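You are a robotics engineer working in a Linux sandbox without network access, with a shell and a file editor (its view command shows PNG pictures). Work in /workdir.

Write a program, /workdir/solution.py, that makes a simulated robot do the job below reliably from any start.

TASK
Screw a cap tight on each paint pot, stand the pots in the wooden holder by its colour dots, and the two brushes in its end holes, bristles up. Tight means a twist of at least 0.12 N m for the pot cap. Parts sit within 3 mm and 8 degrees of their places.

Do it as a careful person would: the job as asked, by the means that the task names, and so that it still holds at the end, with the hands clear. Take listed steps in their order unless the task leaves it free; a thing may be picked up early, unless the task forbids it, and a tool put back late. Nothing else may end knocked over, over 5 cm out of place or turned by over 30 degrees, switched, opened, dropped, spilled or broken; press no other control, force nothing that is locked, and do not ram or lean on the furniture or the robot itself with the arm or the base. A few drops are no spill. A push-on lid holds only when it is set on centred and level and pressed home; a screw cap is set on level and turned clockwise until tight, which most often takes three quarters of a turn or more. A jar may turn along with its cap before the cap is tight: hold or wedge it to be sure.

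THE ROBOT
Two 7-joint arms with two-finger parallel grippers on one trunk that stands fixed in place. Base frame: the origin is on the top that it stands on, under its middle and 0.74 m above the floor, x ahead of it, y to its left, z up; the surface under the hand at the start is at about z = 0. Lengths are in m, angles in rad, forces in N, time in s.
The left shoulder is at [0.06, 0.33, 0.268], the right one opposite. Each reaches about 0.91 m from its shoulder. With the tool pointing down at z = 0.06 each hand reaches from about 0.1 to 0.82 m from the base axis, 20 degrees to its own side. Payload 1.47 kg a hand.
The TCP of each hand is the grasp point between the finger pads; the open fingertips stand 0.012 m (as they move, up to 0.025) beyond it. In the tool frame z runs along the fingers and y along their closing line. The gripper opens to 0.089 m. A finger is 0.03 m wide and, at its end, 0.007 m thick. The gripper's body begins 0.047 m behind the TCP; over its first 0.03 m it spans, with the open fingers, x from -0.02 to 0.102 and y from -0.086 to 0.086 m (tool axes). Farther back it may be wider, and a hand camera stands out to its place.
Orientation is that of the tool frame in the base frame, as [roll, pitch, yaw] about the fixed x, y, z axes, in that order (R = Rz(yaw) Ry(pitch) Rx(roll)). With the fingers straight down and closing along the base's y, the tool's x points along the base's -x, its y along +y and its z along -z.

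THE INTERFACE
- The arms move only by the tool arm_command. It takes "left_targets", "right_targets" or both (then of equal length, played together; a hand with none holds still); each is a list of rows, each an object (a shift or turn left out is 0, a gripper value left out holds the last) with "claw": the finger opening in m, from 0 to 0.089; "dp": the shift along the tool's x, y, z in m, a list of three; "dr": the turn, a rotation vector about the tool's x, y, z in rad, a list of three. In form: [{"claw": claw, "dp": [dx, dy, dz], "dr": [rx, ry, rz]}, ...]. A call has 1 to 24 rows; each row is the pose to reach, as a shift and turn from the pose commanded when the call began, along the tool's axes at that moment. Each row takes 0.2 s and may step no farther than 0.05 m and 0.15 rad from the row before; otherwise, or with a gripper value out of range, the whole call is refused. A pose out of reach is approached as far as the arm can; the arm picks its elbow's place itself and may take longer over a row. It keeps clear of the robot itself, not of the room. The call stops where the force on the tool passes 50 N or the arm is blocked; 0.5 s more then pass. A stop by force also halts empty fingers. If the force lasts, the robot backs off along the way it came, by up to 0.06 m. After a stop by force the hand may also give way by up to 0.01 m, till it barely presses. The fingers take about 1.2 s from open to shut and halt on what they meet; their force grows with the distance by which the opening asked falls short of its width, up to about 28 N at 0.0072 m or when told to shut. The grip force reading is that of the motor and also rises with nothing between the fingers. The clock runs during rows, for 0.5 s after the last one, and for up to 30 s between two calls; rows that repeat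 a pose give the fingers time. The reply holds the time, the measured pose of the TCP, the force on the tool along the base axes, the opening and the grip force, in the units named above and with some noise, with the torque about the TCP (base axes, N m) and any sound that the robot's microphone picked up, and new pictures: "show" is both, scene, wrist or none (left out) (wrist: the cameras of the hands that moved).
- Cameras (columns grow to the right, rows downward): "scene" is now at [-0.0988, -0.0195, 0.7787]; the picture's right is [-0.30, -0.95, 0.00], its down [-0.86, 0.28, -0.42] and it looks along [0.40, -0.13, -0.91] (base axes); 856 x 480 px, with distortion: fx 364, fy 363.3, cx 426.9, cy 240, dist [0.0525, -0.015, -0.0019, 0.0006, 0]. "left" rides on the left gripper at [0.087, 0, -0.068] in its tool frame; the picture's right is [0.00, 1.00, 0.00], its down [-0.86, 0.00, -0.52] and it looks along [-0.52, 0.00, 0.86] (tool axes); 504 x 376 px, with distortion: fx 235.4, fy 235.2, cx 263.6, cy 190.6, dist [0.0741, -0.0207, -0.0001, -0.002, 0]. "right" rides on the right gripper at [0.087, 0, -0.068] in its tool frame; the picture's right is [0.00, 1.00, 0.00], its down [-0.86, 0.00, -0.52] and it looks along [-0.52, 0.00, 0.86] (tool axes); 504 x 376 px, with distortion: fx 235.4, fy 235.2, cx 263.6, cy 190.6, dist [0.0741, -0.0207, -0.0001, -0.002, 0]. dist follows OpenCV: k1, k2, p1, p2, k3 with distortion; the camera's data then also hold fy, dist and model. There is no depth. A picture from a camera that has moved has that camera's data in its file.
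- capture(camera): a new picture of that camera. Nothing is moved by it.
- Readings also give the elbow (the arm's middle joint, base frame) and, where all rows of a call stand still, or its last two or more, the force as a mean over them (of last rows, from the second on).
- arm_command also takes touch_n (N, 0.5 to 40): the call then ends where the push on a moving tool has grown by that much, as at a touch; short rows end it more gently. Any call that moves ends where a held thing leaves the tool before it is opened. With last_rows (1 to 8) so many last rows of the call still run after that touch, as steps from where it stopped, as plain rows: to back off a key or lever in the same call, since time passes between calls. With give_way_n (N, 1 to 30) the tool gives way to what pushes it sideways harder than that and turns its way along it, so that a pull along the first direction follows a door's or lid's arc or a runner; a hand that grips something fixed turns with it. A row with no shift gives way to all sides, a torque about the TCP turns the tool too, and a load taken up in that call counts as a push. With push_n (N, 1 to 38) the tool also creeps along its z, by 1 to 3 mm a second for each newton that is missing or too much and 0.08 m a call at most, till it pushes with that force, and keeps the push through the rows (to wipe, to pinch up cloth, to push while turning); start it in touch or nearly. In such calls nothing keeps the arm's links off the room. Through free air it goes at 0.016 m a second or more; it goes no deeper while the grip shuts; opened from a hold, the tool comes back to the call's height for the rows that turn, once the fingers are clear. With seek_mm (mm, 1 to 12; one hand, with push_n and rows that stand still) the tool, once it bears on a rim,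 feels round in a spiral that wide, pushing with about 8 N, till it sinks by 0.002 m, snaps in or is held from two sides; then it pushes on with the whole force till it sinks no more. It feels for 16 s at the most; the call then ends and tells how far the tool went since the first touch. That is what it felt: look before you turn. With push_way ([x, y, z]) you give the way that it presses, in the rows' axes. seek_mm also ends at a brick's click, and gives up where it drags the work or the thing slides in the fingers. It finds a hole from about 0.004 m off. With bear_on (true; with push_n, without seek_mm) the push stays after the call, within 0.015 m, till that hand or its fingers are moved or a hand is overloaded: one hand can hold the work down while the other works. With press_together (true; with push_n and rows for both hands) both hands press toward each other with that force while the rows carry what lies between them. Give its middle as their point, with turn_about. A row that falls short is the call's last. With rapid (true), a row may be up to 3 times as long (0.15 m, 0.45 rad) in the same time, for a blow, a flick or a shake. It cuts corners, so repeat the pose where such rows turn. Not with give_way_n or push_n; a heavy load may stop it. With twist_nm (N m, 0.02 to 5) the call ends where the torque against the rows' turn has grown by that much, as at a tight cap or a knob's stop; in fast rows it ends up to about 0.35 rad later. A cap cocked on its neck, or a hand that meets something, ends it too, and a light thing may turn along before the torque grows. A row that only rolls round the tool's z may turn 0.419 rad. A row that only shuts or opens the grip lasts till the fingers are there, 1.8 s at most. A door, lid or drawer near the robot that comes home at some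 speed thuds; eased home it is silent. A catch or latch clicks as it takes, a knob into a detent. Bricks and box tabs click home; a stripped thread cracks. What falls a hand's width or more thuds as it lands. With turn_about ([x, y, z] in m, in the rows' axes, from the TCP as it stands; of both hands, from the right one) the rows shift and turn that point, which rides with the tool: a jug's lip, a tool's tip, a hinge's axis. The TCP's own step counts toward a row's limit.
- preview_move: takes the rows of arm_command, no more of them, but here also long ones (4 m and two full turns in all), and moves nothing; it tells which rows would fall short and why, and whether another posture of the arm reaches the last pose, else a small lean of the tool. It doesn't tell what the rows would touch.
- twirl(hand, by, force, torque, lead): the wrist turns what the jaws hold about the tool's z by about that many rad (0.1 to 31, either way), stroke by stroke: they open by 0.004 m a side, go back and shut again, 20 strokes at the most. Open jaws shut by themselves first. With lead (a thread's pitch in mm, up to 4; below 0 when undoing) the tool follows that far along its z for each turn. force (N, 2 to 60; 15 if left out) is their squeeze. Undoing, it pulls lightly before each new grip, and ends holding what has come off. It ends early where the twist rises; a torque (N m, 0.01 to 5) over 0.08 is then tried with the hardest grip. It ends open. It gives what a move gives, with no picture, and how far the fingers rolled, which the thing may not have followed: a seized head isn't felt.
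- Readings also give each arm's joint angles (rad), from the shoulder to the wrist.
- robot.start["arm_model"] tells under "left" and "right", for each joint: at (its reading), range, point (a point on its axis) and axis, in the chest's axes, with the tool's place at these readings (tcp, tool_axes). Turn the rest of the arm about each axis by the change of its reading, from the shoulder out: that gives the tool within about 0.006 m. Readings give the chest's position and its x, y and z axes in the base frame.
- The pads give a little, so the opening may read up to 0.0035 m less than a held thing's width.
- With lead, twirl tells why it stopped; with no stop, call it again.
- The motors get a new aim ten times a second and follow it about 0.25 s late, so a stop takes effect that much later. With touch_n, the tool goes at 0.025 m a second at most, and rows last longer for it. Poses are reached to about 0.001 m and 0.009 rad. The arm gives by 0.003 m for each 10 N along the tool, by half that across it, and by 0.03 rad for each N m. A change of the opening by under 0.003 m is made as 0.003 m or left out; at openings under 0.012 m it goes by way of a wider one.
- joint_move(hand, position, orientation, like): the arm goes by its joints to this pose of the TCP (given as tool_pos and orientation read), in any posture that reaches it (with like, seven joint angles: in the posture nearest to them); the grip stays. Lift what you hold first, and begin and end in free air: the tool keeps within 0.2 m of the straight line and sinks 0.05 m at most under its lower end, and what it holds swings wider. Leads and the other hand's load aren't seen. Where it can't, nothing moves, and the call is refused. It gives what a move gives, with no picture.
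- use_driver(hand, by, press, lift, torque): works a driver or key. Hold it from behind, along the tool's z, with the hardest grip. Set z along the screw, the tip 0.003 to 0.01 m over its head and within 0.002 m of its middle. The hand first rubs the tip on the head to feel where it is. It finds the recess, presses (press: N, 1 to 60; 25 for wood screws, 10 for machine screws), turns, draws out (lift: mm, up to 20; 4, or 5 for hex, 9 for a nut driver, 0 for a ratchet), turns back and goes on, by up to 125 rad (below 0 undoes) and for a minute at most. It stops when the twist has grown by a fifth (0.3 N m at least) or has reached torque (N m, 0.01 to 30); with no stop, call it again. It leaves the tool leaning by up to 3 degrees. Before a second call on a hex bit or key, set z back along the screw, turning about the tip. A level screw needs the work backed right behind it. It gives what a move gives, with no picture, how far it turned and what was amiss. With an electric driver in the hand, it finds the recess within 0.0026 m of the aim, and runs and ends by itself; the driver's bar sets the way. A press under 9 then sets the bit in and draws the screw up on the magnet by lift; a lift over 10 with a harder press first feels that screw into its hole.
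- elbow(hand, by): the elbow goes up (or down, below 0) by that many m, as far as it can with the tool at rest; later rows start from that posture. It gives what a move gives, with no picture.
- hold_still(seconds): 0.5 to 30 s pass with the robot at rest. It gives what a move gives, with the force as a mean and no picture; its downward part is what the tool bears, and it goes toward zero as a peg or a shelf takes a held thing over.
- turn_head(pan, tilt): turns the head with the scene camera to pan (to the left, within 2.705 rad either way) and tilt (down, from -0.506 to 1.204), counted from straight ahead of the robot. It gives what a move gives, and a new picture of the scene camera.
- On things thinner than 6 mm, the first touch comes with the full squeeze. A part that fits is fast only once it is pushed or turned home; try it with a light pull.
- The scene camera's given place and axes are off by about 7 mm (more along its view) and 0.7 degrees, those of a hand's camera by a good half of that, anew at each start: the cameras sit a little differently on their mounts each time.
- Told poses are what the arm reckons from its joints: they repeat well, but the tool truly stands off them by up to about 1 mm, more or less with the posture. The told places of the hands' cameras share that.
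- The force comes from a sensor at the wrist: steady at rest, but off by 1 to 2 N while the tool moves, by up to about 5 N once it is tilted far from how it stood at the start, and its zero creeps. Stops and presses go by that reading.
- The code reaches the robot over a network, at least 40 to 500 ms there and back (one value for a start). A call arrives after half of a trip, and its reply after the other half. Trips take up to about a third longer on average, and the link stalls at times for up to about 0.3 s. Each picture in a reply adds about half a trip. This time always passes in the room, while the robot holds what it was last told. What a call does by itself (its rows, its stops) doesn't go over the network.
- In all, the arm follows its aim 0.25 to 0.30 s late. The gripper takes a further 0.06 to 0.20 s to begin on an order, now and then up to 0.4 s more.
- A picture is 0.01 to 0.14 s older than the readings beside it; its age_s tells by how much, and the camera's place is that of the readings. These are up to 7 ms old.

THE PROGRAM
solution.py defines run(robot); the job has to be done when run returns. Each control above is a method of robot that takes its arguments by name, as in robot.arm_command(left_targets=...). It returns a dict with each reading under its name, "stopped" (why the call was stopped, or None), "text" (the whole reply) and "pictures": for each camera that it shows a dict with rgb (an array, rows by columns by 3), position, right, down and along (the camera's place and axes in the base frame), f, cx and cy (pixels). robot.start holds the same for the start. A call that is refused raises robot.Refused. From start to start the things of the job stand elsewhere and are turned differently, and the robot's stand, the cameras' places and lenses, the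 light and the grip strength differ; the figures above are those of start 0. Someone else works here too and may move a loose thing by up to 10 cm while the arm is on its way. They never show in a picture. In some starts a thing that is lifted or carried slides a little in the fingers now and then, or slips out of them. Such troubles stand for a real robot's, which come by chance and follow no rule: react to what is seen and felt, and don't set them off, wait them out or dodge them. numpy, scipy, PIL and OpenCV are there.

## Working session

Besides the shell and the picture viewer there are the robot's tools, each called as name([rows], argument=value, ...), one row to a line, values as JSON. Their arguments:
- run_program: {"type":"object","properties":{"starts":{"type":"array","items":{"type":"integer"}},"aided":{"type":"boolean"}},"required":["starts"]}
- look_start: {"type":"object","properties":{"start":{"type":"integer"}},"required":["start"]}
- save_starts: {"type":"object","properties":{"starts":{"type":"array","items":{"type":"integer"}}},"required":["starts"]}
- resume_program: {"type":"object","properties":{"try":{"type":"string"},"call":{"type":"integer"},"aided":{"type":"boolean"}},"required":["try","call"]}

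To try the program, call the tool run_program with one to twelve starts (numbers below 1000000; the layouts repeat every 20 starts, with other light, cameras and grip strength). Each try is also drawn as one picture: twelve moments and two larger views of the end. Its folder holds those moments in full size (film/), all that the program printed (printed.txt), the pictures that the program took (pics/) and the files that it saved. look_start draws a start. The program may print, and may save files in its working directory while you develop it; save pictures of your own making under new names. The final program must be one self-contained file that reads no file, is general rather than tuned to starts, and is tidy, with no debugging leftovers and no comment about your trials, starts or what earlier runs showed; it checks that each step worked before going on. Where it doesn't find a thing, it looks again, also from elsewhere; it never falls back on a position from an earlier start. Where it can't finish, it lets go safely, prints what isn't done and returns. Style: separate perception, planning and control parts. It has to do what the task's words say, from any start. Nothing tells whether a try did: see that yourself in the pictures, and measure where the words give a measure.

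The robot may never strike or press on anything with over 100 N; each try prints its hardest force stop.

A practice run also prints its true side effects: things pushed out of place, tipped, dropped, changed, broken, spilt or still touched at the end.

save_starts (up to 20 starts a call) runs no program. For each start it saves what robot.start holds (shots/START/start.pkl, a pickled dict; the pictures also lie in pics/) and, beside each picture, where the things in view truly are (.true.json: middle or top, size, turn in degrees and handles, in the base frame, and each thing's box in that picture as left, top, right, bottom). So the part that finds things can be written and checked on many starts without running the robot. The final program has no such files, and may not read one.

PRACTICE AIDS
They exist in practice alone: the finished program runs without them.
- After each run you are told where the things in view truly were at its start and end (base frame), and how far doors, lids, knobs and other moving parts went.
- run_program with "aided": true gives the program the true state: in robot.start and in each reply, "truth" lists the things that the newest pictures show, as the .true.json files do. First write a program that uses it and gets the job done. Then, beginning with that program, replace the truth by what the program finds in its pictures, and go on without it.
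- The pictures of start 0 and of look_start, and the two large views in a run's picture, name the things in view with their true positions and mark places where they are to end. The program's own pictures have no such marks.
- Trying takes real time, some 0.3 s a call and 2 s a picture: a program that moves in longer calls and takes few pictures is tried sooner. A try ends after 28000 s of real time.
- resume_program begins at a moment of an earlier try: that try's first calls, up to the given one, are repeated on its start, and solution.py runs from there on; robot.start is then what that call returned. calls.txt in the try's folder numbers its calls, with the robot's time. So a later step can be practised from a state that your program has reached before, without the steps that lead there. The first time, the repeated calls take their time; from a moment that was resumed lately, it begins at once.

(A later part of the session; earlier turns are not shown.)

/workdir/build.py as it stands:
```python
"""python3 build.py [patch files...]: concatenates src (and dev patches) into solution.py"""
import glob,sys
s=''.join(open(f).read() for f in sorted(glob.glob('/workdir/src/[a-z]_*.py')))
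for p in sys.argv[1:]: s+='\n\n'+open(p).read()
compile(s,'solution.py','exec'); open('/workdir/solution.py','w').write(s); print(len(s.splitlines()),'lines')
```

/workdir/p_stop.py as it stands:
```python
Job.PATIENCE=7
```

```bash
cd /workdir && for s in 17 19 40; do echo == $s; sed -n '/stand a brush in the first/,/survey/p' runs/018_start$s/log.txt | grep -v 'travel\|stop ' | cut -c1-150; done; grep 'mounts' runs/018*/log.txt | cut -c1-170
```

```text
== 17
1102.3 #649  >>> stand a brush in the first end hole
1108.8 #652  track: p109 brush [307.1 209.7  24.7] t90 err [-0.9 -0.3 -0.3] tilt 90
1115.0 #655  clasp: left 0.0116 tool [308.3 210.2  41. ]
1116.4 #657  check_load: p110 grip [ 4.1 -0.3 15.3] z [ 52.1  -0.3 -23.9] brush [307.4 208.9  65.5] t91 err [-0.6 -0.1  0.5] tilt 90
1123.8 #661  check_load: p111 grip [ 4.1 -0.3 15.3] z [ 52.1  -0.3 -23.9] brush [316.  121.  127.1] t0 err [-0.  -1.  -0.9] tilt 1
1123.8 #661  track_holder: p111 [307.  -27.6  33. ] -0.07
1125.9 #663  check_load: p112 grip [ 4.1 -0.3 15.3] z [ 52.1  -0.3 -23.9] brush [314.6 119.2 108.9] t0 err [ 0.6 -0.8 -1.1] tilt 0
1125.9 #663  track_holder: p112 [307.3 -27.4  33. ] -0.07
1129.0 #665  lower: False off [ 0.1 -0.4 16.1]
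1129.0 #666  check_load: p113 grip [ 4.1 -0.3 15.3] z [ 52.1  -0.3 -23.9] brush [314.5 119.3 108.8] t0 err [ 0.5 -0.7 -0.2] tilt 1
1129.0 #666  track_holder: p113 [307.2 -27.3  33. ] -0.07
1132.1 #667  lower: True off [ 0.9  0.4 -1.8]
1134.7 #669  >>> stand a brush in the second end hole
1145.0 #674  track: p114 brush [ 306.2 -260.    24.7] t90 err [-1.8  0.  -0.3] tilt 90
1151.2 #677  clasp: right 0.0116 tool [ 305.9 -259.7   40.9]
1152.5 #679  SLID [2.3 0.4 0.2] 1 deg
1152.5 #679  check_load: p115 grip [ 9.4  0.5 14.7] z [ 51.7   0.1 -24.7] brush [ 306.4 -259.3   64.1] t90 err [-1.6 -0.3 -0.9] tilt 90
1160.3 #683  check_load: p116 grip [ 9.4  0.5 14.7] z [ 51.7   0.1 -24.7] brush [ 312.1 -174.9  125.2] t0 err [-0.9  2.1  0.2] tilt 1
1160.3 #683  track_holder: p116 [305.9 -25.6  33. ] -0.07
1162.5 #685  check_load: p117 grip [ 9.4  0.5 14.7] z [ 51.7   0.1 -24.7] brush [ 311.5 -173.9  107.9] t0 err [-1.5  1.1 -0.1] tilt 1
1162.5 #685  track_holder: p117 [306.3 -26.   33. ] -0.07
1165.8 #686  lower: True off [0.2 0.8 0.7]
1168.4 #688  survey 
== 19
1129.9 #622  >>> stand a brush in the first end hole
1139.1 #627  track: p103 brush [307.1 159.4  24.7] t90 err [-0.9 -0.6 -0.3] tilt 90
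1145.7 #630  clasp: left 0.0116 tool [307.7 159.1  41.2]
1147.2 #632  check_load: p104 grip [ 6.2 -0.7 14.9] z [ 52.3  -0.  -23.5] brush [306.9 158.2  64.3] t91 err [-1.1 -0.8  0.3] tilt 90
1156.5 #636  check_load: p105 grip [ 6.2 -0.7 14.9] z [ 52.3  -0.  -23.5] brush [313.1  70.7 126.3] t0 err [ 0.1 -1.3 -0.7] tilt 1
1156.5 #636  track_holder: p105 [307.2 -76.5  33. ] 0.05
1158.8 #638  check_load: p106 grip [ 6.2 -0.7 14.9] z [ 52.3  -0.  -23.5] brush [313.3  70.9 108.2] t0 err [ 0.3 -1.1 -0.8] tilt 1
1158.8 #638  track_holder: p106 [307.1 -76.4  33. ] 0.05
1162.4 #639  lower: True off [-0.4  0.3 -1.1]
1165.2 #641  >>> stand a brush in the second end hole
1175.6 #646  track: p107 brush [ 307.5 -309.2   24.7] t90 err [-0.5  0.8 -0.3] tilt 90
1183.0 #649  clasp: right 0.0116 tool [ 308.2 -310.    41.6]
1184.3 #651  check_load: p108 grip [ 6.9  0.3 15.8] z [ 51.9  -0.  -24.4] brush [ 307.5 -309.7   63.6] t90 err [-1.5  0.3 -1.4] tilt 90
1191.4 #655  check_load: p109 grip [ 6.9  0.3 15.8] z [ 51.9  -0.  -24.4] brush [ 313.5 -223.3  126.2] t0 err [-0.5  1.7  0.2] tilt 0
1191.4 #655  track_holder: p109 [306.2 -74.5  33. ] 0.05
1193.7 #657  check_load: p110 grip [ 6.9  0.3 15.8] z [ 51.9  -0.  -24.4] brush [ 312.6 -220.8  107.9] t0 err [-0.4  2.2 -0.1] tilt 0
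1193.7 #657  track_holder: p110 [306.1 -74.4  33. ] 0.05
1197.2 #658  lower: True off [ 0.7 -0.3 -0.4]
1199.7 #660  survey 
== 40
1088.6 #642  >>> stand a brush in the first end hole
1095.7 #647  track: p110 brush [306.5 111.1  24.7] t90 err [-1.5  1.1 -0.3] tilt 90
1101.7 #650  clasp: left 0.0115 tool [307.  110.5  41. ]
1102.9 #652  check_load: p111 grip [ 6.   1.2 14.6] z [ 52.1   0.2 -23.9] brush [307.4 111.4  65.2] t91 err [-1.6  1.4  0.2] tilt 90
1109.7 #656  check_load: p112 grip [ 6.   1.2 14.6] z [ 52.1   0.2 -23.9] brush [315.4  23.8 126.6] t0 err [-0.6 -0.2 -0.4] tilt 0
1109.7 #656  track_holder: p112 [ 306.1 -125.    33. ] -0.05
1111.8 #658  check_load: p113 grip [ 6.   1.2 14.6] z [ 52.1   0.2 -23.9] brush [313.8  22.  108.7] t0 err [-0.2  0.  -0.3] tilt 1
1111.8 #658  track_holder: p113 [ 306.8 -125.    33. ] -0.05
1115.1 #659  lower: True off [-0.3  0.4 -0.7]
1117.6 #661  >>> stand a brush in the second end hole
1127.2 #666  track: p114 brush [ 307.6 -360.8   24.7] t90 err [-0.4 -0.8 -0.3] tilt 90
1133.1 #669  clasp: right 0.0115 tool [ 309.1 -361.1   41.1]
1134.3 #671  check_load: p115 grip [ 5.8 -0.7 15.8] z [ 52.    0.1 -24. ] brush [ 307.1 -362.1   64.6] t90 err [-0.9 -1.1 -0.4] tilt 90
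1142.3 #675  check_load: p116 grip [ 5.8 -0.7 15.8] z [ 52.    0.1 -24. ] brush [ 315.3 -273.8  126.8] t0 err [ 0.3 -0.8 -0.2] tilt 0
1142.3 #675  track_holder: p116 [ 308.1 -125.9   33. ] -0.05
1144.4 #677  check_load: p117 grip [ 5.8 -0.7 15.8] z [ 52.    0.1 -24. ] brush [ 315.4 -273.7  108.1] t0 err [ 0.4  0.3 -0.9] tilt 0
1144.4 #677  track_holder: p117 [ 308.5 -126.    33. ] -0.05
1147.8 #678  lower: True off [ 0.4 -0.1 -1.1]
1150.3 #680  survey 
runs/018_start17/log.txt:  37.6 #27    _calibrate: mounts [ 1.   0.5 -3.   5.5  3.4 -4.9] [-3.7  1.   0.4 -1.9 -6.9  3.1] [-0.3  8.  -3.3 -6.5 11.7 -5.3] mat [413.2 -25.7
runs/018_start19/log.txt:  39.6 #27    _calibrate: mounts [ 0.3 -0.9 -3.5 -2.1 -2.   5.9] [ 6.  -3.5  0.5 12.1  6.4  3.6] [-8.9  1.6  6.7 -0.5 -4.7  1.5] mat [413.1 -76.4
runs/018_start40/log.txt:  36.0 #26    _calibrate: mounts [-2.  -4.1  3.5  0.8 -4.3  7.5] [-2.7 -3.2 10.5 -2.   2.8  5.4] [-6.5 -0.5  8.1 -2.6 -3.9  3.4] mat [ 412.7 -124
runs/018_start7/log.txt:  36.4 #26    _calibrate: mounts [ 1.1 -3.9  3.7  6.8  4.2  1.7] [ 4.1 -0.  -0.5 -1.6 -4.5 -0.8] [ 1.1 -5.7  9.   2.3 -2.8  7.4] mat [ 412.8 -125.
```

```bash
cd /workdir && sed -n '/stand the blue pot/,/stand a brush in the first/p' runs/018_start17/log.txt | grep -v 'stop ' | cut -c1-150; ls runs/018_start17/pics | sed -n '100,112p'
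```

```text
1037.3 #605  >>> stand the blue pot in the holder
1037.3 #605  travel r [ 430.  -118.5   64.2] az75 tilt0 c0.02 o52 q[ 0.5  0.1  0.   2.4  0.   0.6 -0.8]
1044.3 #608  track: p97 blue pot4 [ 429.8 -117.2   32.2] t0 err [-0.2 -0.2 -0. ] tilt 0 capz 18
1050.3 #611  clasp: right 0.0340 tool [ 430.2 -116.8   64.6]
1051.6 #613  check_load: p98 grip [ 0.2  0.5 33. ] z [  0.7  -0.4 -57.3] blue pot4 [ 429.8 -118.3   72. ] t1 err [-1.2 -0.3 -0.2] tilt 0 capz 18
1051.6 #613  travel r [312.6 -89.2  71.1] az90 tilt1 c0.02 o46 q[ 0.8 -0.1  0.   2.7  0.   0.6 -0.8]
1053.6 #615  check_load: p99 grip [ 0.2  0.5 33. ] z [  0.7  -0.4 -57.3] blue pot4 [311.1 -89.2  78. ] t0 err [-0.9 -0.2 -0.2] tilt 1 capz 18
1053.6 #615  track_holder: p99 [306.4 -25.6  33. ] -0.37
1055.3 #617  check_load: p100 grip [ 0.2  0.5 33. ] z [  0.7  -0.4 -57.3] blue pot4 [312.  -89.   59.9] t0 err [-1.  -0.  -0.3] tilt 1 capz 18
1055.3 #617  track_holder: p100 [306.4 -26.1  33. ] -0.37
1058.4 #618  lower: True off [ 0.7 -0.2 -0.5]
1061.0 #620  >>> stand the brown pot in the holder
1061.0 #620  travel r [ 340.  -485.7  250. ] az0 tilt0 c0.00 o88 q[-0.5 -0.5  0.   2.5  0.   1.2 -0.5]
1068.3 #622  travel l [408.1  77.2  64.2] az-60 tilt0 c0.15 o52 q[ 0.6  0.2  0.   2.4  0.   0.6 -0.4]
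1072.9 #626  track: p101 brown pot4 [408.3  76.2  32.2] t0 err [ 0.3  0.2 -0. ] tilt 0 capz 18
1078.0 #629  clasp: left 0.0343 tool [408.6  76.   64.2]
1079.3 #631  SLID [-2.5 -0.4  0.5] 0 deg
1079.3 #631  check_load: p102 grip [-2.8 -0.4 32.6] z [ -0.2   0.2 -57.3] brown pot4 [407.9  77.1  71.6] t0 err [-0.1  0.1 -0.6] tilt 0 capz 17
1079.3 #631  travel l [ 312.4 -134.    70.7] az-90 tilt0 c0.14 o46 q[ 1.1  0.4  0.   2.   0.   0.8 -0.5]
1082.5 #633  check_load: p103 grip [-2.8 -0.4 32.6] z [ -0.2   0.2 -57.3] brown pot4 [ 313.4 -131.9   77.9] t0 err [ 0.4  1.1 -0.3] tilt 0 capz 18
1082.5 #633  track_holder: p103 [308.7 -25.3  33. ] -0.37
1084.7 #635  check_load: p104 grip [-2.8 -0.4 32.6] z [ -0.2   0.2 -57.3] brown pot4 [ 316.1 -130.3   59.8] t0 err [ 1.1  0.7 -0.4] tilt 0 capz 18
1084.7 #635  track_holder: p104 [308.4 -25.4  33. ] -0.37
1087.9 #637  lower: False off [ 0.8  0.1 15.7]
1087.9 #638  check_load: p105 grip [-2.8 -0.4 32.6] z [ -0.2   0.2 -57.3] brown pot4 [ 314.3 -132.3   60. ] t0 err [ 0.3  0.7 -0.2] tilt 1 capz 18
1087.9 #638  track_holder: p105 [308.1 -25.6  33. ] -0.37
1091.3 #640  lower: False off [ 1.   0.9 15.3]
1091.3 #641  check_load: p106 grip [-2.8 -0.4 32.6] z [ -0.2   0.2 -57.3] brown pot4 [ 315.5 -131.2   60.8] t0 err [ 0.5  0.8 -0.4] tilt 0 capz 18
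1091.3 #641  track_holder: p106 [308.5 -25.8  33. ] -0.37
1094.6 #643  lower: False off [ 0.  -3.4 17.6]
1094.6 #644  check_load: p107 grip [-2.8 -0.4 32.6] z [ -0.2   0.2 -57.3] brown pot4 [ 314.7 -134.7   60. ] t0 err [ 0.7  0.3 -0.2] tilt 0 capz 18
1094.6 #644  track_holder: p107 [308.4 -26.   33. ] -0.37
1096.2 #646  check_load: p108 grip [-2.8 -0.4 32.6] z [ -0.2   0.2 -57.3] brown pot4 [ 315.2 -132.6   59.9] t0 err [ 1.2  0.4 -0.3] tilt 0 capz 18
1096.2 #646  track_holder: p108 [308.4 -26.   33. ] -0.37
1099.8 #647  lower: True off [ 0.5  0.8 -0.2]
1102.3 #649  >>> stand a brush in the first end hole
328_right.png
335_right.json
335_right.png
340_right.json
340_right.png
342_right.json
342_right.png
344_right.json
344_right.png
352_right.json
352_right.png
367_left.json
367_left.png
```

```bash
cd /workdir && for d in runs/01[2-8]*; do f=$d/log.txt; [ -f $f ] || f=$d/printed.txt; echo "$(basename $d) lifts $(grep -c 'clasp:' $f) t $(grep -o '^ *[0-9.]* #' $f | tail -1) | $(grep 'setback' $f | sed 's/.*: //' | sort | uniq -c | tr -s ' ' | tr '\n' ';' | cut -c1-170) | $(grep SLID $f | awk -F'[][]' '{split($2,a," "); n=sqrt(a[1]^2+a[2]^2+a[3]^2); split($3,b," "); if(n>4||b[1]>4) printf "%.0fmm/%sdeg ",n,b[1]}')"; done; grep -l 'left the tool\|SOUND' runs/*/log.txt runs/*/printed.txt
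```

```text
012_start21 lifts 0 t   39.4 # |  | 
012_start22 lifts 0 t   37.5 # |  | 
012_start23 lifts 0 t   48.4 # |  | 
012_start24 lifts 0 t   38.6 # |  | 
012_start25 lifts 0 t   40.9 # |  | 
012_start26 lifts 0 t   44.3 # |  | 
012_start29 lifts 0 t   42.8 # |  | 
012_start30 lifts 0 t   44.5 # |  | 
012_start33 lifts 0 t   44.2 # |  | 
012_start37 lifts 0 t   38.4 # |  | 
012_start38 lifts 0 t   48.1 # |  | 
012_start39 lifts 0 t   36.5 # |  | 
013_start0 lifts 11 t  295.6 # |  1 out of reach; 1 the left fingers shut to 0.0000 m, not on what was meant; 2 there is no clear path; | 
013_start22 lifts 47 t 1154.5 # |  1 it found no way there; nothing moved; 1 out of reach; 2 the yellow pot is not where it was; | 
013_start37 lifts 9 t  451.8 # |  1 the cap does not go home; 3 the orange pot is not where it was; | 
013_start9 lifts 49 t 1104.6 # |  2 out of reach; 1 the cap is not seen in the fingers; 1 the pink pot is not where it was; | 
014_start0 lifts 0 t  |  | 
015_start0 lifts 0 t  |  | 
016_start0 lifts 0 t  |  | 
017_start0 lifts 45 t 1479.6 # |  1 out of reach; 1 the blue pot is not where it was; 4 there is no way to move the brush; | 
017_start22 lifts 43 t 1111.9 # |  | 
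017_start37 lifts 7 t  532.0 # |  7 there is no way to set down the cap; | 
017_start9 lifts 45 t 1415.5 # |  1 the orange pot is not where it was; 1 the red pot is not where it was; 4 there is no way to move the brush; | 1mm/34deg 
018_start17 lifts 43 t 1205.0 # |  | 
018_start19 lifts 42 t 1238.2 # |  | 
018_start40 lifts 40 t 1186.2 # |  1 the right fingers shut to 0.0000 m, not on what was meant; | 
018_start7 lifts 13 t  831.1 # |  6 out of reach; 1 there is no clear path; | 
runs/006_start9/printed.txt
```

```bash
cd /workdir && python3 lint.py | cut -c1-200; python3 build.py dbg.py p_stop.py
```

```text
undefined []
unused []
attrs? []
long [688, 882, 908, 946, 1006, 1076, 1105, 1186, 1247, 1267, 1316, 1374, 1504, 1506, 1664, 1759, 1885, 1977, 2032, 2048, 2049, 2051]
2137 lines
```

run_program(starts=[27,31,32,43,44,48,50,55], aided=true)

```text
start 27: the program ran to its end; ended at 1325 s after 720 calls; force stops 0; side effects: none; picture: runs/022_start27/film.png
truly, at the start (base frame, m): paint pot middle [0.409, -0.159, 0.031], turned -90.0 degrees; paint pot middle [0.381, 0.049, 0.031], turned 127.0 degrees; paint pot middle [0.409, -0.296, 0.031], turned -97.0 degrees; paint pot middle [0.409, -0.091, 0.031], turned -80.0 degrees; paint pot middle [0.409, -0.227, 0.031], turned -103.0 degrees; paint pot middle [0.409, -0.022, 0.031], turned -74.0 degrees; chubby brush middle [0.308, 0.11, 0.025], turned -90.0 degrees; chubby brush middle [0.308, -0.36, 0.025], turned -90.0 degrees; pot cap middle [0.15, 0.031, 0.016], turned -51.0 degrees; pot cap middle [0.181, -0.04, 0.016], turned -166.0 degrees; pot cap middle [0.239, -0.094, 0.016], turned 160.0 degrees; pot cap middle [0.138, -0.211, 0.012], turned 173.0 degrees; pot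 cap middle [0.201, -0.232, 0.016], turned 134.0 degrees; pot cap middle [0.137, -0.27, 0.012], turned 4.0 degrees; paints leaflet middle [0.571, -0.125, 0.142], turned -90.0 degrees; paints project board middle [0.412, -0.125, 0.013], turned -90.0 degrees
truly, at the end (base frame, m): paint pot middle [0.314, -0.021, 0.037], turned 1.0 degrees; paint pot middle [0.315, -0.064, 0.037], turned 8.0 degrees; paint pot middle [0.313, -0.106, 0.037], turned -25.0 degrees; paint pot middle [0.314, -0.148, 0.037], turned -31.0 degrees; paint pot middle [0.314, -0.19, 0.037], turned -28.0 degrees; paint pot middle [0.315, -0.23, 0.037], turned -74.0 degrees; chubby brush middle [0.315, 0.022, 0.086], turned 165.0 degrees; chubby brush middle [0.314, -0.274, 0.086], turned 15.0 degrees; pot cap middle [0.315, -0.064, 0.055], turned -20.0 degrees; pot cap middle [0.314, -0.148, 0.055], turned 33.0 degrees; pot cap middle [0.314, -0.19, 0.055], turned 10.0 degrees; pot cap middle [0.314, -0.021, 0.055], turned 133.0 degrees; pot cap middle [0.313, -0.106, 0.055], turned 39.0 degrees; pot cap middle [0.315, -0.23, 0.055], turned -160.0 degrees; blue tape gun middle [0.263, 0.577, 0.029], turned 5.0 degrees
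87 setback while trying to cap the yellow pot: the left fingers shut to 0.0000 m, not on what was meant
486 setback while trying to cap the red pot: there is no clear path
1325 all done

start 31: the program ran to its end; ended at 1367 s after 744 calls; force stops 0; side effects: none; picture: runs/022_start31/film.png
truly, at the start (base frame, m): paint pot middle [0.43, -0.101, 0.031], turned 24.0 degrees; paint pot middle [0.459, 0.096, 0.031], turned -86.0 degrees; paint pot middle [0.459, -0.246, 0.031], turned -97.0 degrees; paint pot middle [0.459, -0.041, 0.031], turned -80.0 degrees; paint pot middle [0.428, -0.17, 0.031], turned 156.0 degrees; paint pot middle [0.459, 0.028, 0.031], turned -74.0 degrees; chubby brush middle [0.358, 0.16, 0.025], turned -90.0 degrees; chubby brush middle [0.358, -0.31, 0.025], turned -90.0 degrees; pot cap middle [0.203, 0.12, 0.016], turned -111.0 degrees; pot cap middle [0.217, 0.039, 0.016], turned 7.0 degrees; pot cap middle [0.192, -0.035, 0.014], turned 12.0 degrees; pot cap middle [0.201, -0.112, 0.016], turned -167.0 degrees; pot cap middle [0.191, -0.211, 0.013], turned 113.0 degrees; pot cap middle [0.19, -0.279, 0.013], turned 139.0 degrees; paints leaflet middle [0.621, -0.075, 0.142], turned -90.0 degrees; paints project board middle [0.462, -0.075, 0.013], turned -90.0 degrees
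truly, at the end (base frame, m): paint pot middle [0.363, 0.032, 0.037], turned 83.0 degrees; paint pot middle [0.363, -0.011, 0.037], turned -73.0 degrees; paint pot middle [0.363, -0.053, 0.037], turned -21.0 degrees; paint pot middle [0.364, -0.094, 0.037], turned 148.0 degrees; paint pot middle [0.364, -0.136, 0.037], turned 38.0 degrees; paint pot middle [0.364, -0.178, 0.037], turned 151.0 degrees; chubby brush middle [0.363, 0.074, 0.086], turned 165.0 degrees; chubby brush middle [0.363, -0.221, 0.086], turned 15.0 degrees; pot cap middle [0.363, -0.011, 0.055], turned 8.0 degrees; pot cap middle [0.364, -0.094, 0.055], turned 25.0 degrees; pot cap middle [0.364, -0.136, 0.055], turned 134.0 degrees; pot cap middle [0.363, 0.032, 0.055], turned 86.0 degrees; pot cap middle [0.363, -0.053, 0.055], turned 26.0 degrees; pot cap middle [0.364, -0.178, 0.055], turned -82.0 degrees; blue tape gun middle [0.313, 0.627, 0.029], turned 5.0 degrees
385 setback while trying to cap the red pot: the right fingers shut to 0.0000 m, not on what was meant
1367 all done

start 32: the program ran to its end; ended at 1362 s after 821 calls; force stops 0; side effects: none; picture: runs/022_start32/film.png
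truly, at the start (base frame, m): paint pot middle [0.482, -0.172, 0.031], turned 118.0 degrees; paint pot middle [0.443, 0.068, 0.031], turned 57.0 degrees; paint pot middle [0.427, -0.312, 0.031], turned -47.0 degrees; paint pot middle [0.491, -0.1, 0.031], turned -11.0 degrees; paint pot middle [0.459, -0.227, 0.031], turned -103.0 degrees; paint pot middle [0.459, -0.022, 0.031], turned -74.0 degrees; chubby brush middle [0.358, 0.11, 0.025], turned -90.0 degrees; chubby brush middle [0.358, -0.36, 0.025], turned -90.0 degrees; pot cap middle [0.14, 0.061, 0.007], turned 69.0 degrees; pot cap middle [0.24, -0.006, 0.016], turned -170.0 degrees; pot cap middle [0.235, -0.103, 0.016], turned -72.0 degrees; pot cap middle [0.22, -0.165, 0.016], turned -124.0 degrees; pot cap middle [0.188, -0.254, 0.012], turned 110.0 degrees; pot cap middle [0.254, -0.343, 0.016], turned 3.0 degrees; paint holder middle [0.357, -0.125, 0.021], turned -90.0 degrees; paints project board middle [0.462, -0.125, 0.013], turned -90.0 degrees
truly, at the end (base frame, m): paint pot middle [0.365, -0.022, 0.037], turned 117.0 degrees; paint pot middle [0.364, -0.064, 0.037], turned -87.0 degrees; paint pot middle [0.365, -0.106, 0.037], turned 57.0 degrees; paint pot middle [0.363, -0.147, 0.037], turned -80.0 degrees; paint pot middle [0.365, -0.189, 0.037], turned -42.0 degrees; paint pot middle [0.364, -0.231, 0.037], turned -101.0 degrees; chubby brush middle [0.364, 0.022, 0.086], turned 164.0 degrees; chubby brush middle [0.365, -0.273, 0.086], turned 16.0 degrees; pot cap middle [0.364, -0.064, 0.055], turned 75.0 degrees; pot cap middle [0.364, -0.231, 0.055], turned -48.0 degrees; pot cap middle [0.363, -0.147, 0.055], turned -3.0 degrees; pot cap middle [0.365, -0.022, 0.055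], turned 44.0 degrees; pot cap middle [0.365, -0.189, 0.055], turned -25.0 degrees; pot cap middle [0.365, -0.106, 0.055], turned -59.0 degrees; blue tape gun middle [0.313, 0.577, 0.029], turned 5.0 degrees
81 setback while trying to cap the yellow pot: the left fingers shut to 0.0000 m, not on what was meant
673 setback while trying to cap the blue pot: joint_move was refused: it found no way there; nothing moved
1362 all done

start 43: the program ran to its end; ended at 1469 s after 686 calls; force stops 0; side effects: none; picture: runs/022_start43/film.png
truly, at the start (base frame, m): paint pot middle [0.409, -0.059, 0.031], turned -90.0 degrees; paint pot middle [0.41, 0.162, 0.031], turned 25.0 degrees; paint pot middle [0.382, -0.19, 0.031], turned 16.0 degrees; paint pot middle [0.409, 0.009, 0.031], turned -80.0 degrees; paint pot middle [0.409, -0.128, 0.031], turned -103.0 degrees; paint pot middle [0.414, 0.092, 0.031], turned -101.0 degrees; chubby brush middle [0.308, 0.21, 0.025], turned -90.0 degrees; chubby brush middle [0.308, -0.26, 0.025], turned -90.0 degrees; pot cap middle [0.138, 0.168, 0.012], turned -175.0 degrees; pot cap middle [0.133, 0.019, 0.011], turned -33.0 degrees; pot cap middle [0.204, 0.009, 0.016], turned 170.0 degrees; pot cap middle [0.23, -0.051, 0.016], turned -138.0 degrees; pot cap middle [0.167, -0.079, 0.016], turned -115.0 degrees; pot cap middle [0.206, -0.195, 0.016], turned -70.0 degrees; paints leaflet middle [0.571, -0.025, 0.142], turned -90.0 degrees; paint holder middle [0.307, -0.025, 0.021], turned -90.0 degrees
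truly, at the end (base frame, m): paint pot middle [0.314, 0.079, 0.037], turned -29.0 degrees; paint pot middle [0.314, 0.036, 0.037], turned 45.0 degrees; paint pot middle [0.313, -0.005, 0.037], turned 123.0 degrees; paint pot middle [0.313, -0.047, 0.037], turned -32.0 degrees; paint pot middle [0.313, -0.088, 0.037], turned -26.0 degrees; paint pot middle [0.313, -0.131, 0.037], turned -86.0 degrees; chubby brush middle [0.315, 0.122, 0.086], turned 165.0 degrees; chubby brush middle [0.314, -0.174, 0.086], turned 30.0 degrees; pot cap middle [0.314, 0.036, 0.055], turned 146.0 degrees; pot cap middle [0.313, -0.131, 0.055], turned 119.0 degrees; pot cap middle [0.313, -0.047, 0.055], turned 12.0 degrees; pot cap middle [0.313, -0.088, 0.055], turned 149.0 degrees; pot cap middle [0.314, 0.079, 0.055], turned 156.0 degrees; pot cap middle [0.313, -0.005, 0.055], turned -128.0 degrees; blue tape gun middle [0.264, 0.677, 0.029], turned 5.0 degrees
94 setback while trying to cap the yellow pot: the right fingers shut to 0.0000 m, not on what was meant
1469 all done

start 44: the program ran to its end; ended at 1183 s after 733 calls; force stops 0; side effects: none; picture: runs/022_start44/film.png
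truly, at the start (base frame, m): paint pot middle [0.438, -0.055, 0.031], turned -177.0 degrees; paint pot middle [0.448, 0.143, 0.031], turned 170.0 degrees; paint pot middle [0.478, -0.242, 0.031], turned 81.0 degrees; paint pot middle [0.431, 0.011, 0.031], turned -45.0 degrees; paint pot middle [0.433, -0.129, 0.031], turned 10.0 degrees; paint pot middle [0.422, 0.091, 0.031], turned 99.0 degrees; chubby brush middle [0.358, 0.21, 0.025], turned -90.0 degrees; chubby brush middle [0.358, -0.26, 0.025], turned -90.0 degrees; pot cap middle [0.193, 0.189, 0.014], turned 149.0 degrees; pot cap middle [0.233, 0.079, 0.016], turned -117.0 degrees; pot cap middle [0.254, 0.009, 0.016], turned 170.0 degrees; pot cap middle [0.188, -0.053, 0.013], turned -140.0 degrees; pot cap middle [0.191, -0.161, 0.013], turned 33.0 degrees; pot cap middle [0.231, -0.223, 0.016], turned -24.0 degrees; paint holder middle [0.357, -0.025, 0.021], turned -90.0 degrees; paints project board middle [0.462, -0.025, 0.013], turned -90.0 degrees
truly, at the end (base frame, m): paint pot middle [0.363, 0.078, 0.037], turned -116.0 degrees; paint pot middle [0.362, 0.036, 0.037], turned 24.0 degrees; paint pot middle [0.362, -0.005, 0.037], turned -174.0 degrees; paint pot middle [0.362, -0.047, 0.037], turned -75.0 degrees; paint pot middle [0.361, -0.089, 0.037], turned 68.0 degrees; paint pot middle [0.361, -0.13, 0.037], turned 117.0 degrees; chubby brush middle [0.363, 0.122, 0.086], turned 180.0 degrees; chubby brush middle [0.361, -0.174, 0.086], turned 29.0 degrees; pot cap middle [0.362, 0.036, 0.055], turned -53.0 degrees; pot cap middle [0.361, -0.13, 0.055], turned 53.0 degrees; pot cap middle [0.362, -0.047, 0.055], turned -55.0 degrees; pot cap middle [0.363, 0.078, 0.055], turned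 145.0 degrees; pot cap middle [0.361, -0.089, 0.055], turned -60.0 degrees; pot cap middle [0.362, -0.005, 0.055], turned -69.0 degrees; blue tape gun middle [0.314, 0.677, 0.029], turned 5.0 degrees
770 setback while trying to cap the brown pot: the brown pot is not where it was
1183 all done

start 48: the program ran to its end; ended at 1340 s after 742 calls; force stops 0; side effects: none; picture: runs/022_start48/film.png
truly, at the start (base frame, m): paint pot middle [0.379, -0.021, 0.031], turned 85.0 degrees; paint pot middle [0.417, 0.238, 0.031], turned 141.0 degrees; paint pot middle [0.435, -0.195, 0.031], turned -32.0 degrees; paint pot middle [0.435, 0.06, 0.031], turned 126.0 degrees; paint pot middle [0.409, -0.077, 0.031], turned -103.0 degrees; paint pot middle [0.44, 0.133, 0.031], turned 167.0 degrees; chubby brush middle [0.308, 0.26, 0.025], turned -90.0 degrees; chubby brush middle [0.308, -0.21, 0.025], turned -90.0 degrees; pot cap middle [0.182, 0.207, 0.016], turned -169.0 degrees; pot cap middle [0.142, 0.128, 0.014], turned -100.0 degrees; pot cap middle [0.239, 0.08, 0.016], turned -95.0 degrees; pot cap middle [0.238, -0.017, 0.016], turned -98.0 degrees; pot cap middle [0.221, -0.129, 0.016], turned -95.0 degrees; pot cap middle [0.149, -0.158, 0.016], turned -145.0 degrees; paints leaflet middle [0.571, 0.025, 0.142], turned -90.0 degrees; paints project board middle [0.412, 0.025, 0.013], turned -90.0 degrees
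truly, at the end (base frame, m): paint pot middle [0.313, 0.128, 0.037], turned 143.0 degrees; paint pot middle [0.315, 0.085, 0.037], turned 172.0 degrees; paint pot middle [0.313, 0.044, 0.037], turned -81.0 degrees; paint pot middle [0.313, 0.001, 0.037], turned 151.0 degrees; paint pot middle [0.313, -0.041, 0.037], turned -28.0 degrees; paint pot middle [0.314, -0.083, 0.037], turned 168.0 degrees; chubby brush middle [0.313, 0.17, 0.086], turned 180.0 degrees; chubby brush middle [0.313, -0.125, 0.086], turned 45.0 degrees; pot cap middle [0.315, 0.085, 0.055], turned 27.0 degrees; pot cap middle [0.314, -0.083, 0.055], turned 90.0 degrees; pot cap middle [0.313, 0.001, 0.055], turned 77.0 degrees; pot cap middle [0.313, 0.128, 0.055], turned 125.0 degrees; pot cap middle [0.313, -0.041, 0.055], turned 175.0 degrees; pot cap middle [0.313, 0.044, 0.055], turned 16.0 degrees; blue tape gun middle [0.263, 0.727, 0.029], turned 5.0 degrees
769 setback while trying to cap the brown pot: the right fingers shut to 0.0000 m, not on what was meant
1340 all done

start 50: the program ran to its end; ended at 1238 s after 741 calls; force stops 0; side effects: none; picture: runs/022_start50/film.png
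truly, at the start (base frame, m): paint pot middle [0.459, -0.059, 0.031], turned -90.0 degrees; paint pot middle [0.48, 0.133, 0.031], turned 63.0 degrees; paint pot middle [0.487, -0.224, 0.031], turned 98.0 degrees; paint pot middle [0.427, 0.007, 0.031], turned 57.0 degrees; paint pot middle [0.459, -0.128, 0.031], turned -103.0 degrees; paint pot middle [0.459, 0.078, 0.031], turned -74.0 degrees; chubby brush middle [0.358, 0.21, 0.025], turned -90.0 degrees; chubby brush middle [0.358, -0.26, 0.025], turned -90.0 degrees; pot cap middle [0.285, 0.142, 0.016], turned 46.0 degrees; pot cap middle [0.264, 0.077, 0.016], turned 130.0 degrees; pot cap middle [0.192, 0.052, 0.014], turned 161.0 degrees; pot cap middle [0.192, -0.056, 0.014], turned 8.0 degrees; pot cap middle [0.188, -0.168, 0.013], turned 173.0 degrees; pot cap middle [0.243, -0.201, 0.016], turned -5.0 degrees; paint holder middle [0.357, -0.025, 0.021], turned -90.0 degrees; paints project board middle [0.462, -0.025, 0.013], turned -90.0 degrees
truly, at the end (base frame, m): paint pot middle [0.363, 0.079, 0.037], turned 163.0 degrees; paint pot middle [0.363, 0.037, 0.037], turned 98.0 degrees; paint pot middle [0.363, -0.005, 0.037], turned 111.0 degrees; paint pot middle [0.363, -0.048, 0.037], turned 117.0 degrees; paint pot middle [0.363, -0.09, 0.037], turned -58.0 degrees; paint pot middle [0.363, -0.132, 0.037], turned -58.0 degrees; chubby brush middle [0.363, 0.122, 0.086], turned -179.0 degrees; chubby brush middle [0.363, -0.174, 0.086], turned 30.0 degrees; pot cap middle [0.363, 0.037, 0.055], turned -130.0 degrees; pot cap middle [0.363, -0.132, 0.055], turned -19.0 degrees; pot cap middle [0.363, -0.048, 0.055], turned 150.0 degrees; pot cap middle [0.363, 0.079, 0.055], turned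 140.0 degrees; pot cap middle [0.363, -0.09, 0.055], turned 67.0 degrees; pot cap middle [0.363, -0.005, 0.055], turned -112.0 degrees; blue tape gun middle [0.314, 0.677, 0.029], turned 5.0 degrees
246 setback while trying to cap the orange pot: the left fingers shut to 0.0000 m, not on what was meant
1238 all done

start 55: the program ran to its end; ended at 1279 s after 781 calls; force stops 0; side effects: none; picture: runs/022_start55/film.png
truly, at the start (base frame, m): paint pot middle [0.459, -0.059, 0.031], turned -90.0 degrees; paint pot middle [0.47, 0.147, 0.031], turned -141.0 degrees; paint pot middle [0.488, -0.197, 0.031], turned -164.0 degrees; paint pot middle [0.459, 0.009, 0.031], turned -80.0 degrees; paint pot middle [0.486, -0.133, 0.031], turned 122.0 degrees; paint pot middle [0.459, 0.078, 0.031], turned -74.0 degrees; chubby brush middle [0.358, 0.21, 0.025], turned -90.0 degrees; chubby brush middle [0.358, -0.26, 0.025], turned -90.0 degrees; pot cap middle [0.227, 0.179, 0.016], turned 131.0 degrees; pot cap middle [0.193, 0.097, 0.014], turned 89.0 degrees; pot cap middle [0.286, 0.046, 0.016], turned -51.0 degrees; pot cap middle [0.231, -0.044, 0.016], turned -177.0 degrees; pot cap middle [0.188, -0.105, 0.013], turned -59.0 degrees; pot cap middle [0.219, -0.234, 0.016], turned 76.0 degrees; paint holder middle [0.357, -0.025, 0.021], turned -90.0 degrees; paints project board middle [0.462, -0.025, 0.013], turned -90.0 degrees
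truly, at the end (base frame, m): paint pot middle [0.363, 0.085, 0.037], turned -60.0 degrees; paint pot middle [0.362, 0.041, 0.037], turned -95.0 degrees; paint pot middle [0.363, 0.001, 0.037], turned -130.0 degrees; paint pot middle [0.363, -0.041, 0.037], turned 163.0 degrees; paint pot middle [0.363, -0.084, 0.037], turned 61.0 degrees; paint pot middle [0.364, -0.126, 0.037], turned -75.0 degrees; chubby brush middle [0.362, 0.127, 0.086], turned -180.0 degrees; chubby brush middle [0.364, -0.169, 0.086], turned 30.0 degrees; pot cap middle [0.362, 0.041, 0.055], turned -20.0 degrees; pot cap middle [0.364, -0.126, 0.055], turned -124.0 degrees; pot cap middle [0.363, -0.041, 0.055], turned 41.0 degrees; pot cap middle [0.363, 0.085, 0.055], turned 3.0 degrees; pot cap middle [0.363, -0.084, 0.055], turned 91.0 degrees; pot cap middle [0.363, 0.001, 0.055], turned -40.0 degrees; blue tape gun middle [0.313, 0.677, 0.029], turned 5.0 degrees
439 setback while trying to cap the pink pot: the cap is not where it was
1079 setback while trying to stand the blue pot in the holder: the blue pot slipped out of the fingers
1279 all done
```

```bash
cd /workdir && ls && wc -l src/*.py && ls runs | tail -30
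```

```text
__pycache__
_all.py
build.py
dbg.py
dev2.py
devlib.py
dump.py
dump.txt
e1.py
e2.py
e3.py
ed.py
geo.py
kin.py
lint.py
m.png
mont.py
mounts.pkl
o1.txt
o2.txt
p_drift.py
p_prev.py
p_ret.py
p_stop.py
p_survey.py
per.py
pics
rp.py
runs
shots
solution.py
src
src_bak1
src_bak2
src_bak3
src_bak4
start0
t_1.py
t_a.py
t_b.py
t_br.py
t_brush.py
t_cal.py
t_col.py
t_dbg.py
t_dbg2.py
t_dim.py
t_dim2.py
t_fix.py
t_h.py
t_hold.py
t_ik.py
t_keep.py
t_keep2.py
t_keep3.py
t_keep4.py
t_keep5.py
t_plan.py
t_post.py
t_prof.py
t_rp.py
t_sph.py
t_st.py
t_stats.py
t_sv.py
t_x.py
truth20.pkl
view
   200 src/a_base.py
   243 src/b_view.py
   144 src/c_shape.py
   147 src/d_holder.py
   286 src/e_world.py
   123 src/f_chain.py
   288 src/g_plan.py
   153 src/h_arm.py
   358 src/i_work.py
    95 src/j_job.py
  2037 total
012_start33
012_start37
012_start38
012_start39
013_start0
013_start22
013_start37
013_start9
014_start0
015_start0
016_start0
017_start0
017_start22
017_start37
017_start9
018_start17
018_start19
018_start40
018_start7
019_start7
020_start7
021_start7
022_start27
022_start31
022_start32
022_start43
022_start44
022_start48
022_start50
022_start55
```

```bash
cd /workdir && cat src/j_job.py
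```

```text
class Job:
    """Works through the task's steps in their order, and starts from a fresh survey after any setback."""

    TRIES = 6                # for one step
    PATIENCE = 24            # setbacks in all

    def __init__(self, robot):
        self.worker = Worker(robot)
        self.world = self.worker.world
        self.tight = set()       # paints whose cap was felt to be tight
        self.tries = Counter()

    def run(self):
        troubled = False
        for _ in range(self.PATIENCE):
            step = "look at the kit"
            try:
                if troubled:
                    self.worker.recover()
                troubled = False
                self.worker.survey()
                self.tight &= {pot.name for pot in self.world.things if pot.stage}
                if self.next_step() is None:
                    break
                while (todo := self.next_step()) is not None:
                    step, action = todo
                    self.tries[step] += 1
                    print(step)
                    action()
            except Setback as setback:
                print(f"setback while trying to {step}: {setback}")
                troubled = True
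        self.finish()

    def steps(self):
        """What is left to do, in order, as (name, action); the action is None while a thing for it is missing."""
        world = self.world
        pots = {paint: next(iter(world.named(paint)), None) for paint in world.holder.paints}
        for paint, pot in pots.items():
            if not pot or pot.stage == Stage.OPEN:
                yield f"cap the {paint} pot", pot and world.named("cap") and partial(self.cap, pot)
            if paint not in self.tight:
                yield f"tighten the {paint} pot", pot and pot.stage and partial(self.tighten, pot)
        for (paint, pot), socket in zip(pots.items(), SOCKETS):
            seat = Seat.in_holder(world.holder, socket)
            if not (pot and seat.holds(pot)):
                yield f"stand the {paint} pot in the holder", pot and paint in self.tight and partial(self.stand, pot, seat)
        seats = [Seat.in_holder(world.holder, hole) for hole in END_HOLES]
        loose = [brush for brush in world.named("brush") if not any(seat.holds(brush) for seat in seats)]
        for end, seat in zip(("first", "second"), seats):
            if not any(seat.holds(brush) for brush in world.named("brush")):
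                brush = min(loose, key=lambda brush: norm(brush.pose.pos - seat.pose_for(BRUSH).pos), default=None)
                yield f"stand a brush in the {end} end hole", brush and partial(self.stand, brush, seat)

    def next_step(self):
        return next(((name, action) for name, action in self.steps() if action and self.tries[name] < self.TRIES), None)

    def make_ready(self, pot):
        """Moves a pot that does not stand where a hand can turn its cap."""
        for _ in range(2):
            if pot.pose.tilt > 0.15 or (pot.stage != Stage.CAPPED and not can(self.worker.planner.screwing, pot)):
                self.worker.set_aside(pot)

    def cap(self, pot):
        self.make_ready(pot)
        caps = self.world.named("cap")
        pots = [other for other in self.world.things if other.stage == Stage.OPEN]
        distances = np.array([[norm(cap.pose.pos - other.pose.pos) for cap in caps] for other in pots])
        pairs = dict(zip(*linear_sum_assignment(distances ** 2)))
        cap = caps[pairs.get(pots.index(pot), distances[pots.index(pot)].argmin())]
        self.worker.move_thing(cap, Seat.on_pot(pot))
        self.world.things.remove(cap)
        pot.restage(Stage.CAPPED)

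    def tighten(self, pot):
        self.make_ready(pot)
        self.worker.screw_tight(pot)
        self.tight.add(pot.name)

    def stand(self, thing, seat):
        self.worker.move_thing(thing, seat)

    def finish(self):
        try:
            self.worker.recover()
        except Setback as setback:
            print(f"the hands could not be parked: {setback}")
        left = [name for name, _ in self.steps()] if self.world.holder else ["the whole job"]
        print("not done: " + "; ".join(left) if left else "all done")


def run(robot):
    Job(robot).run()
```

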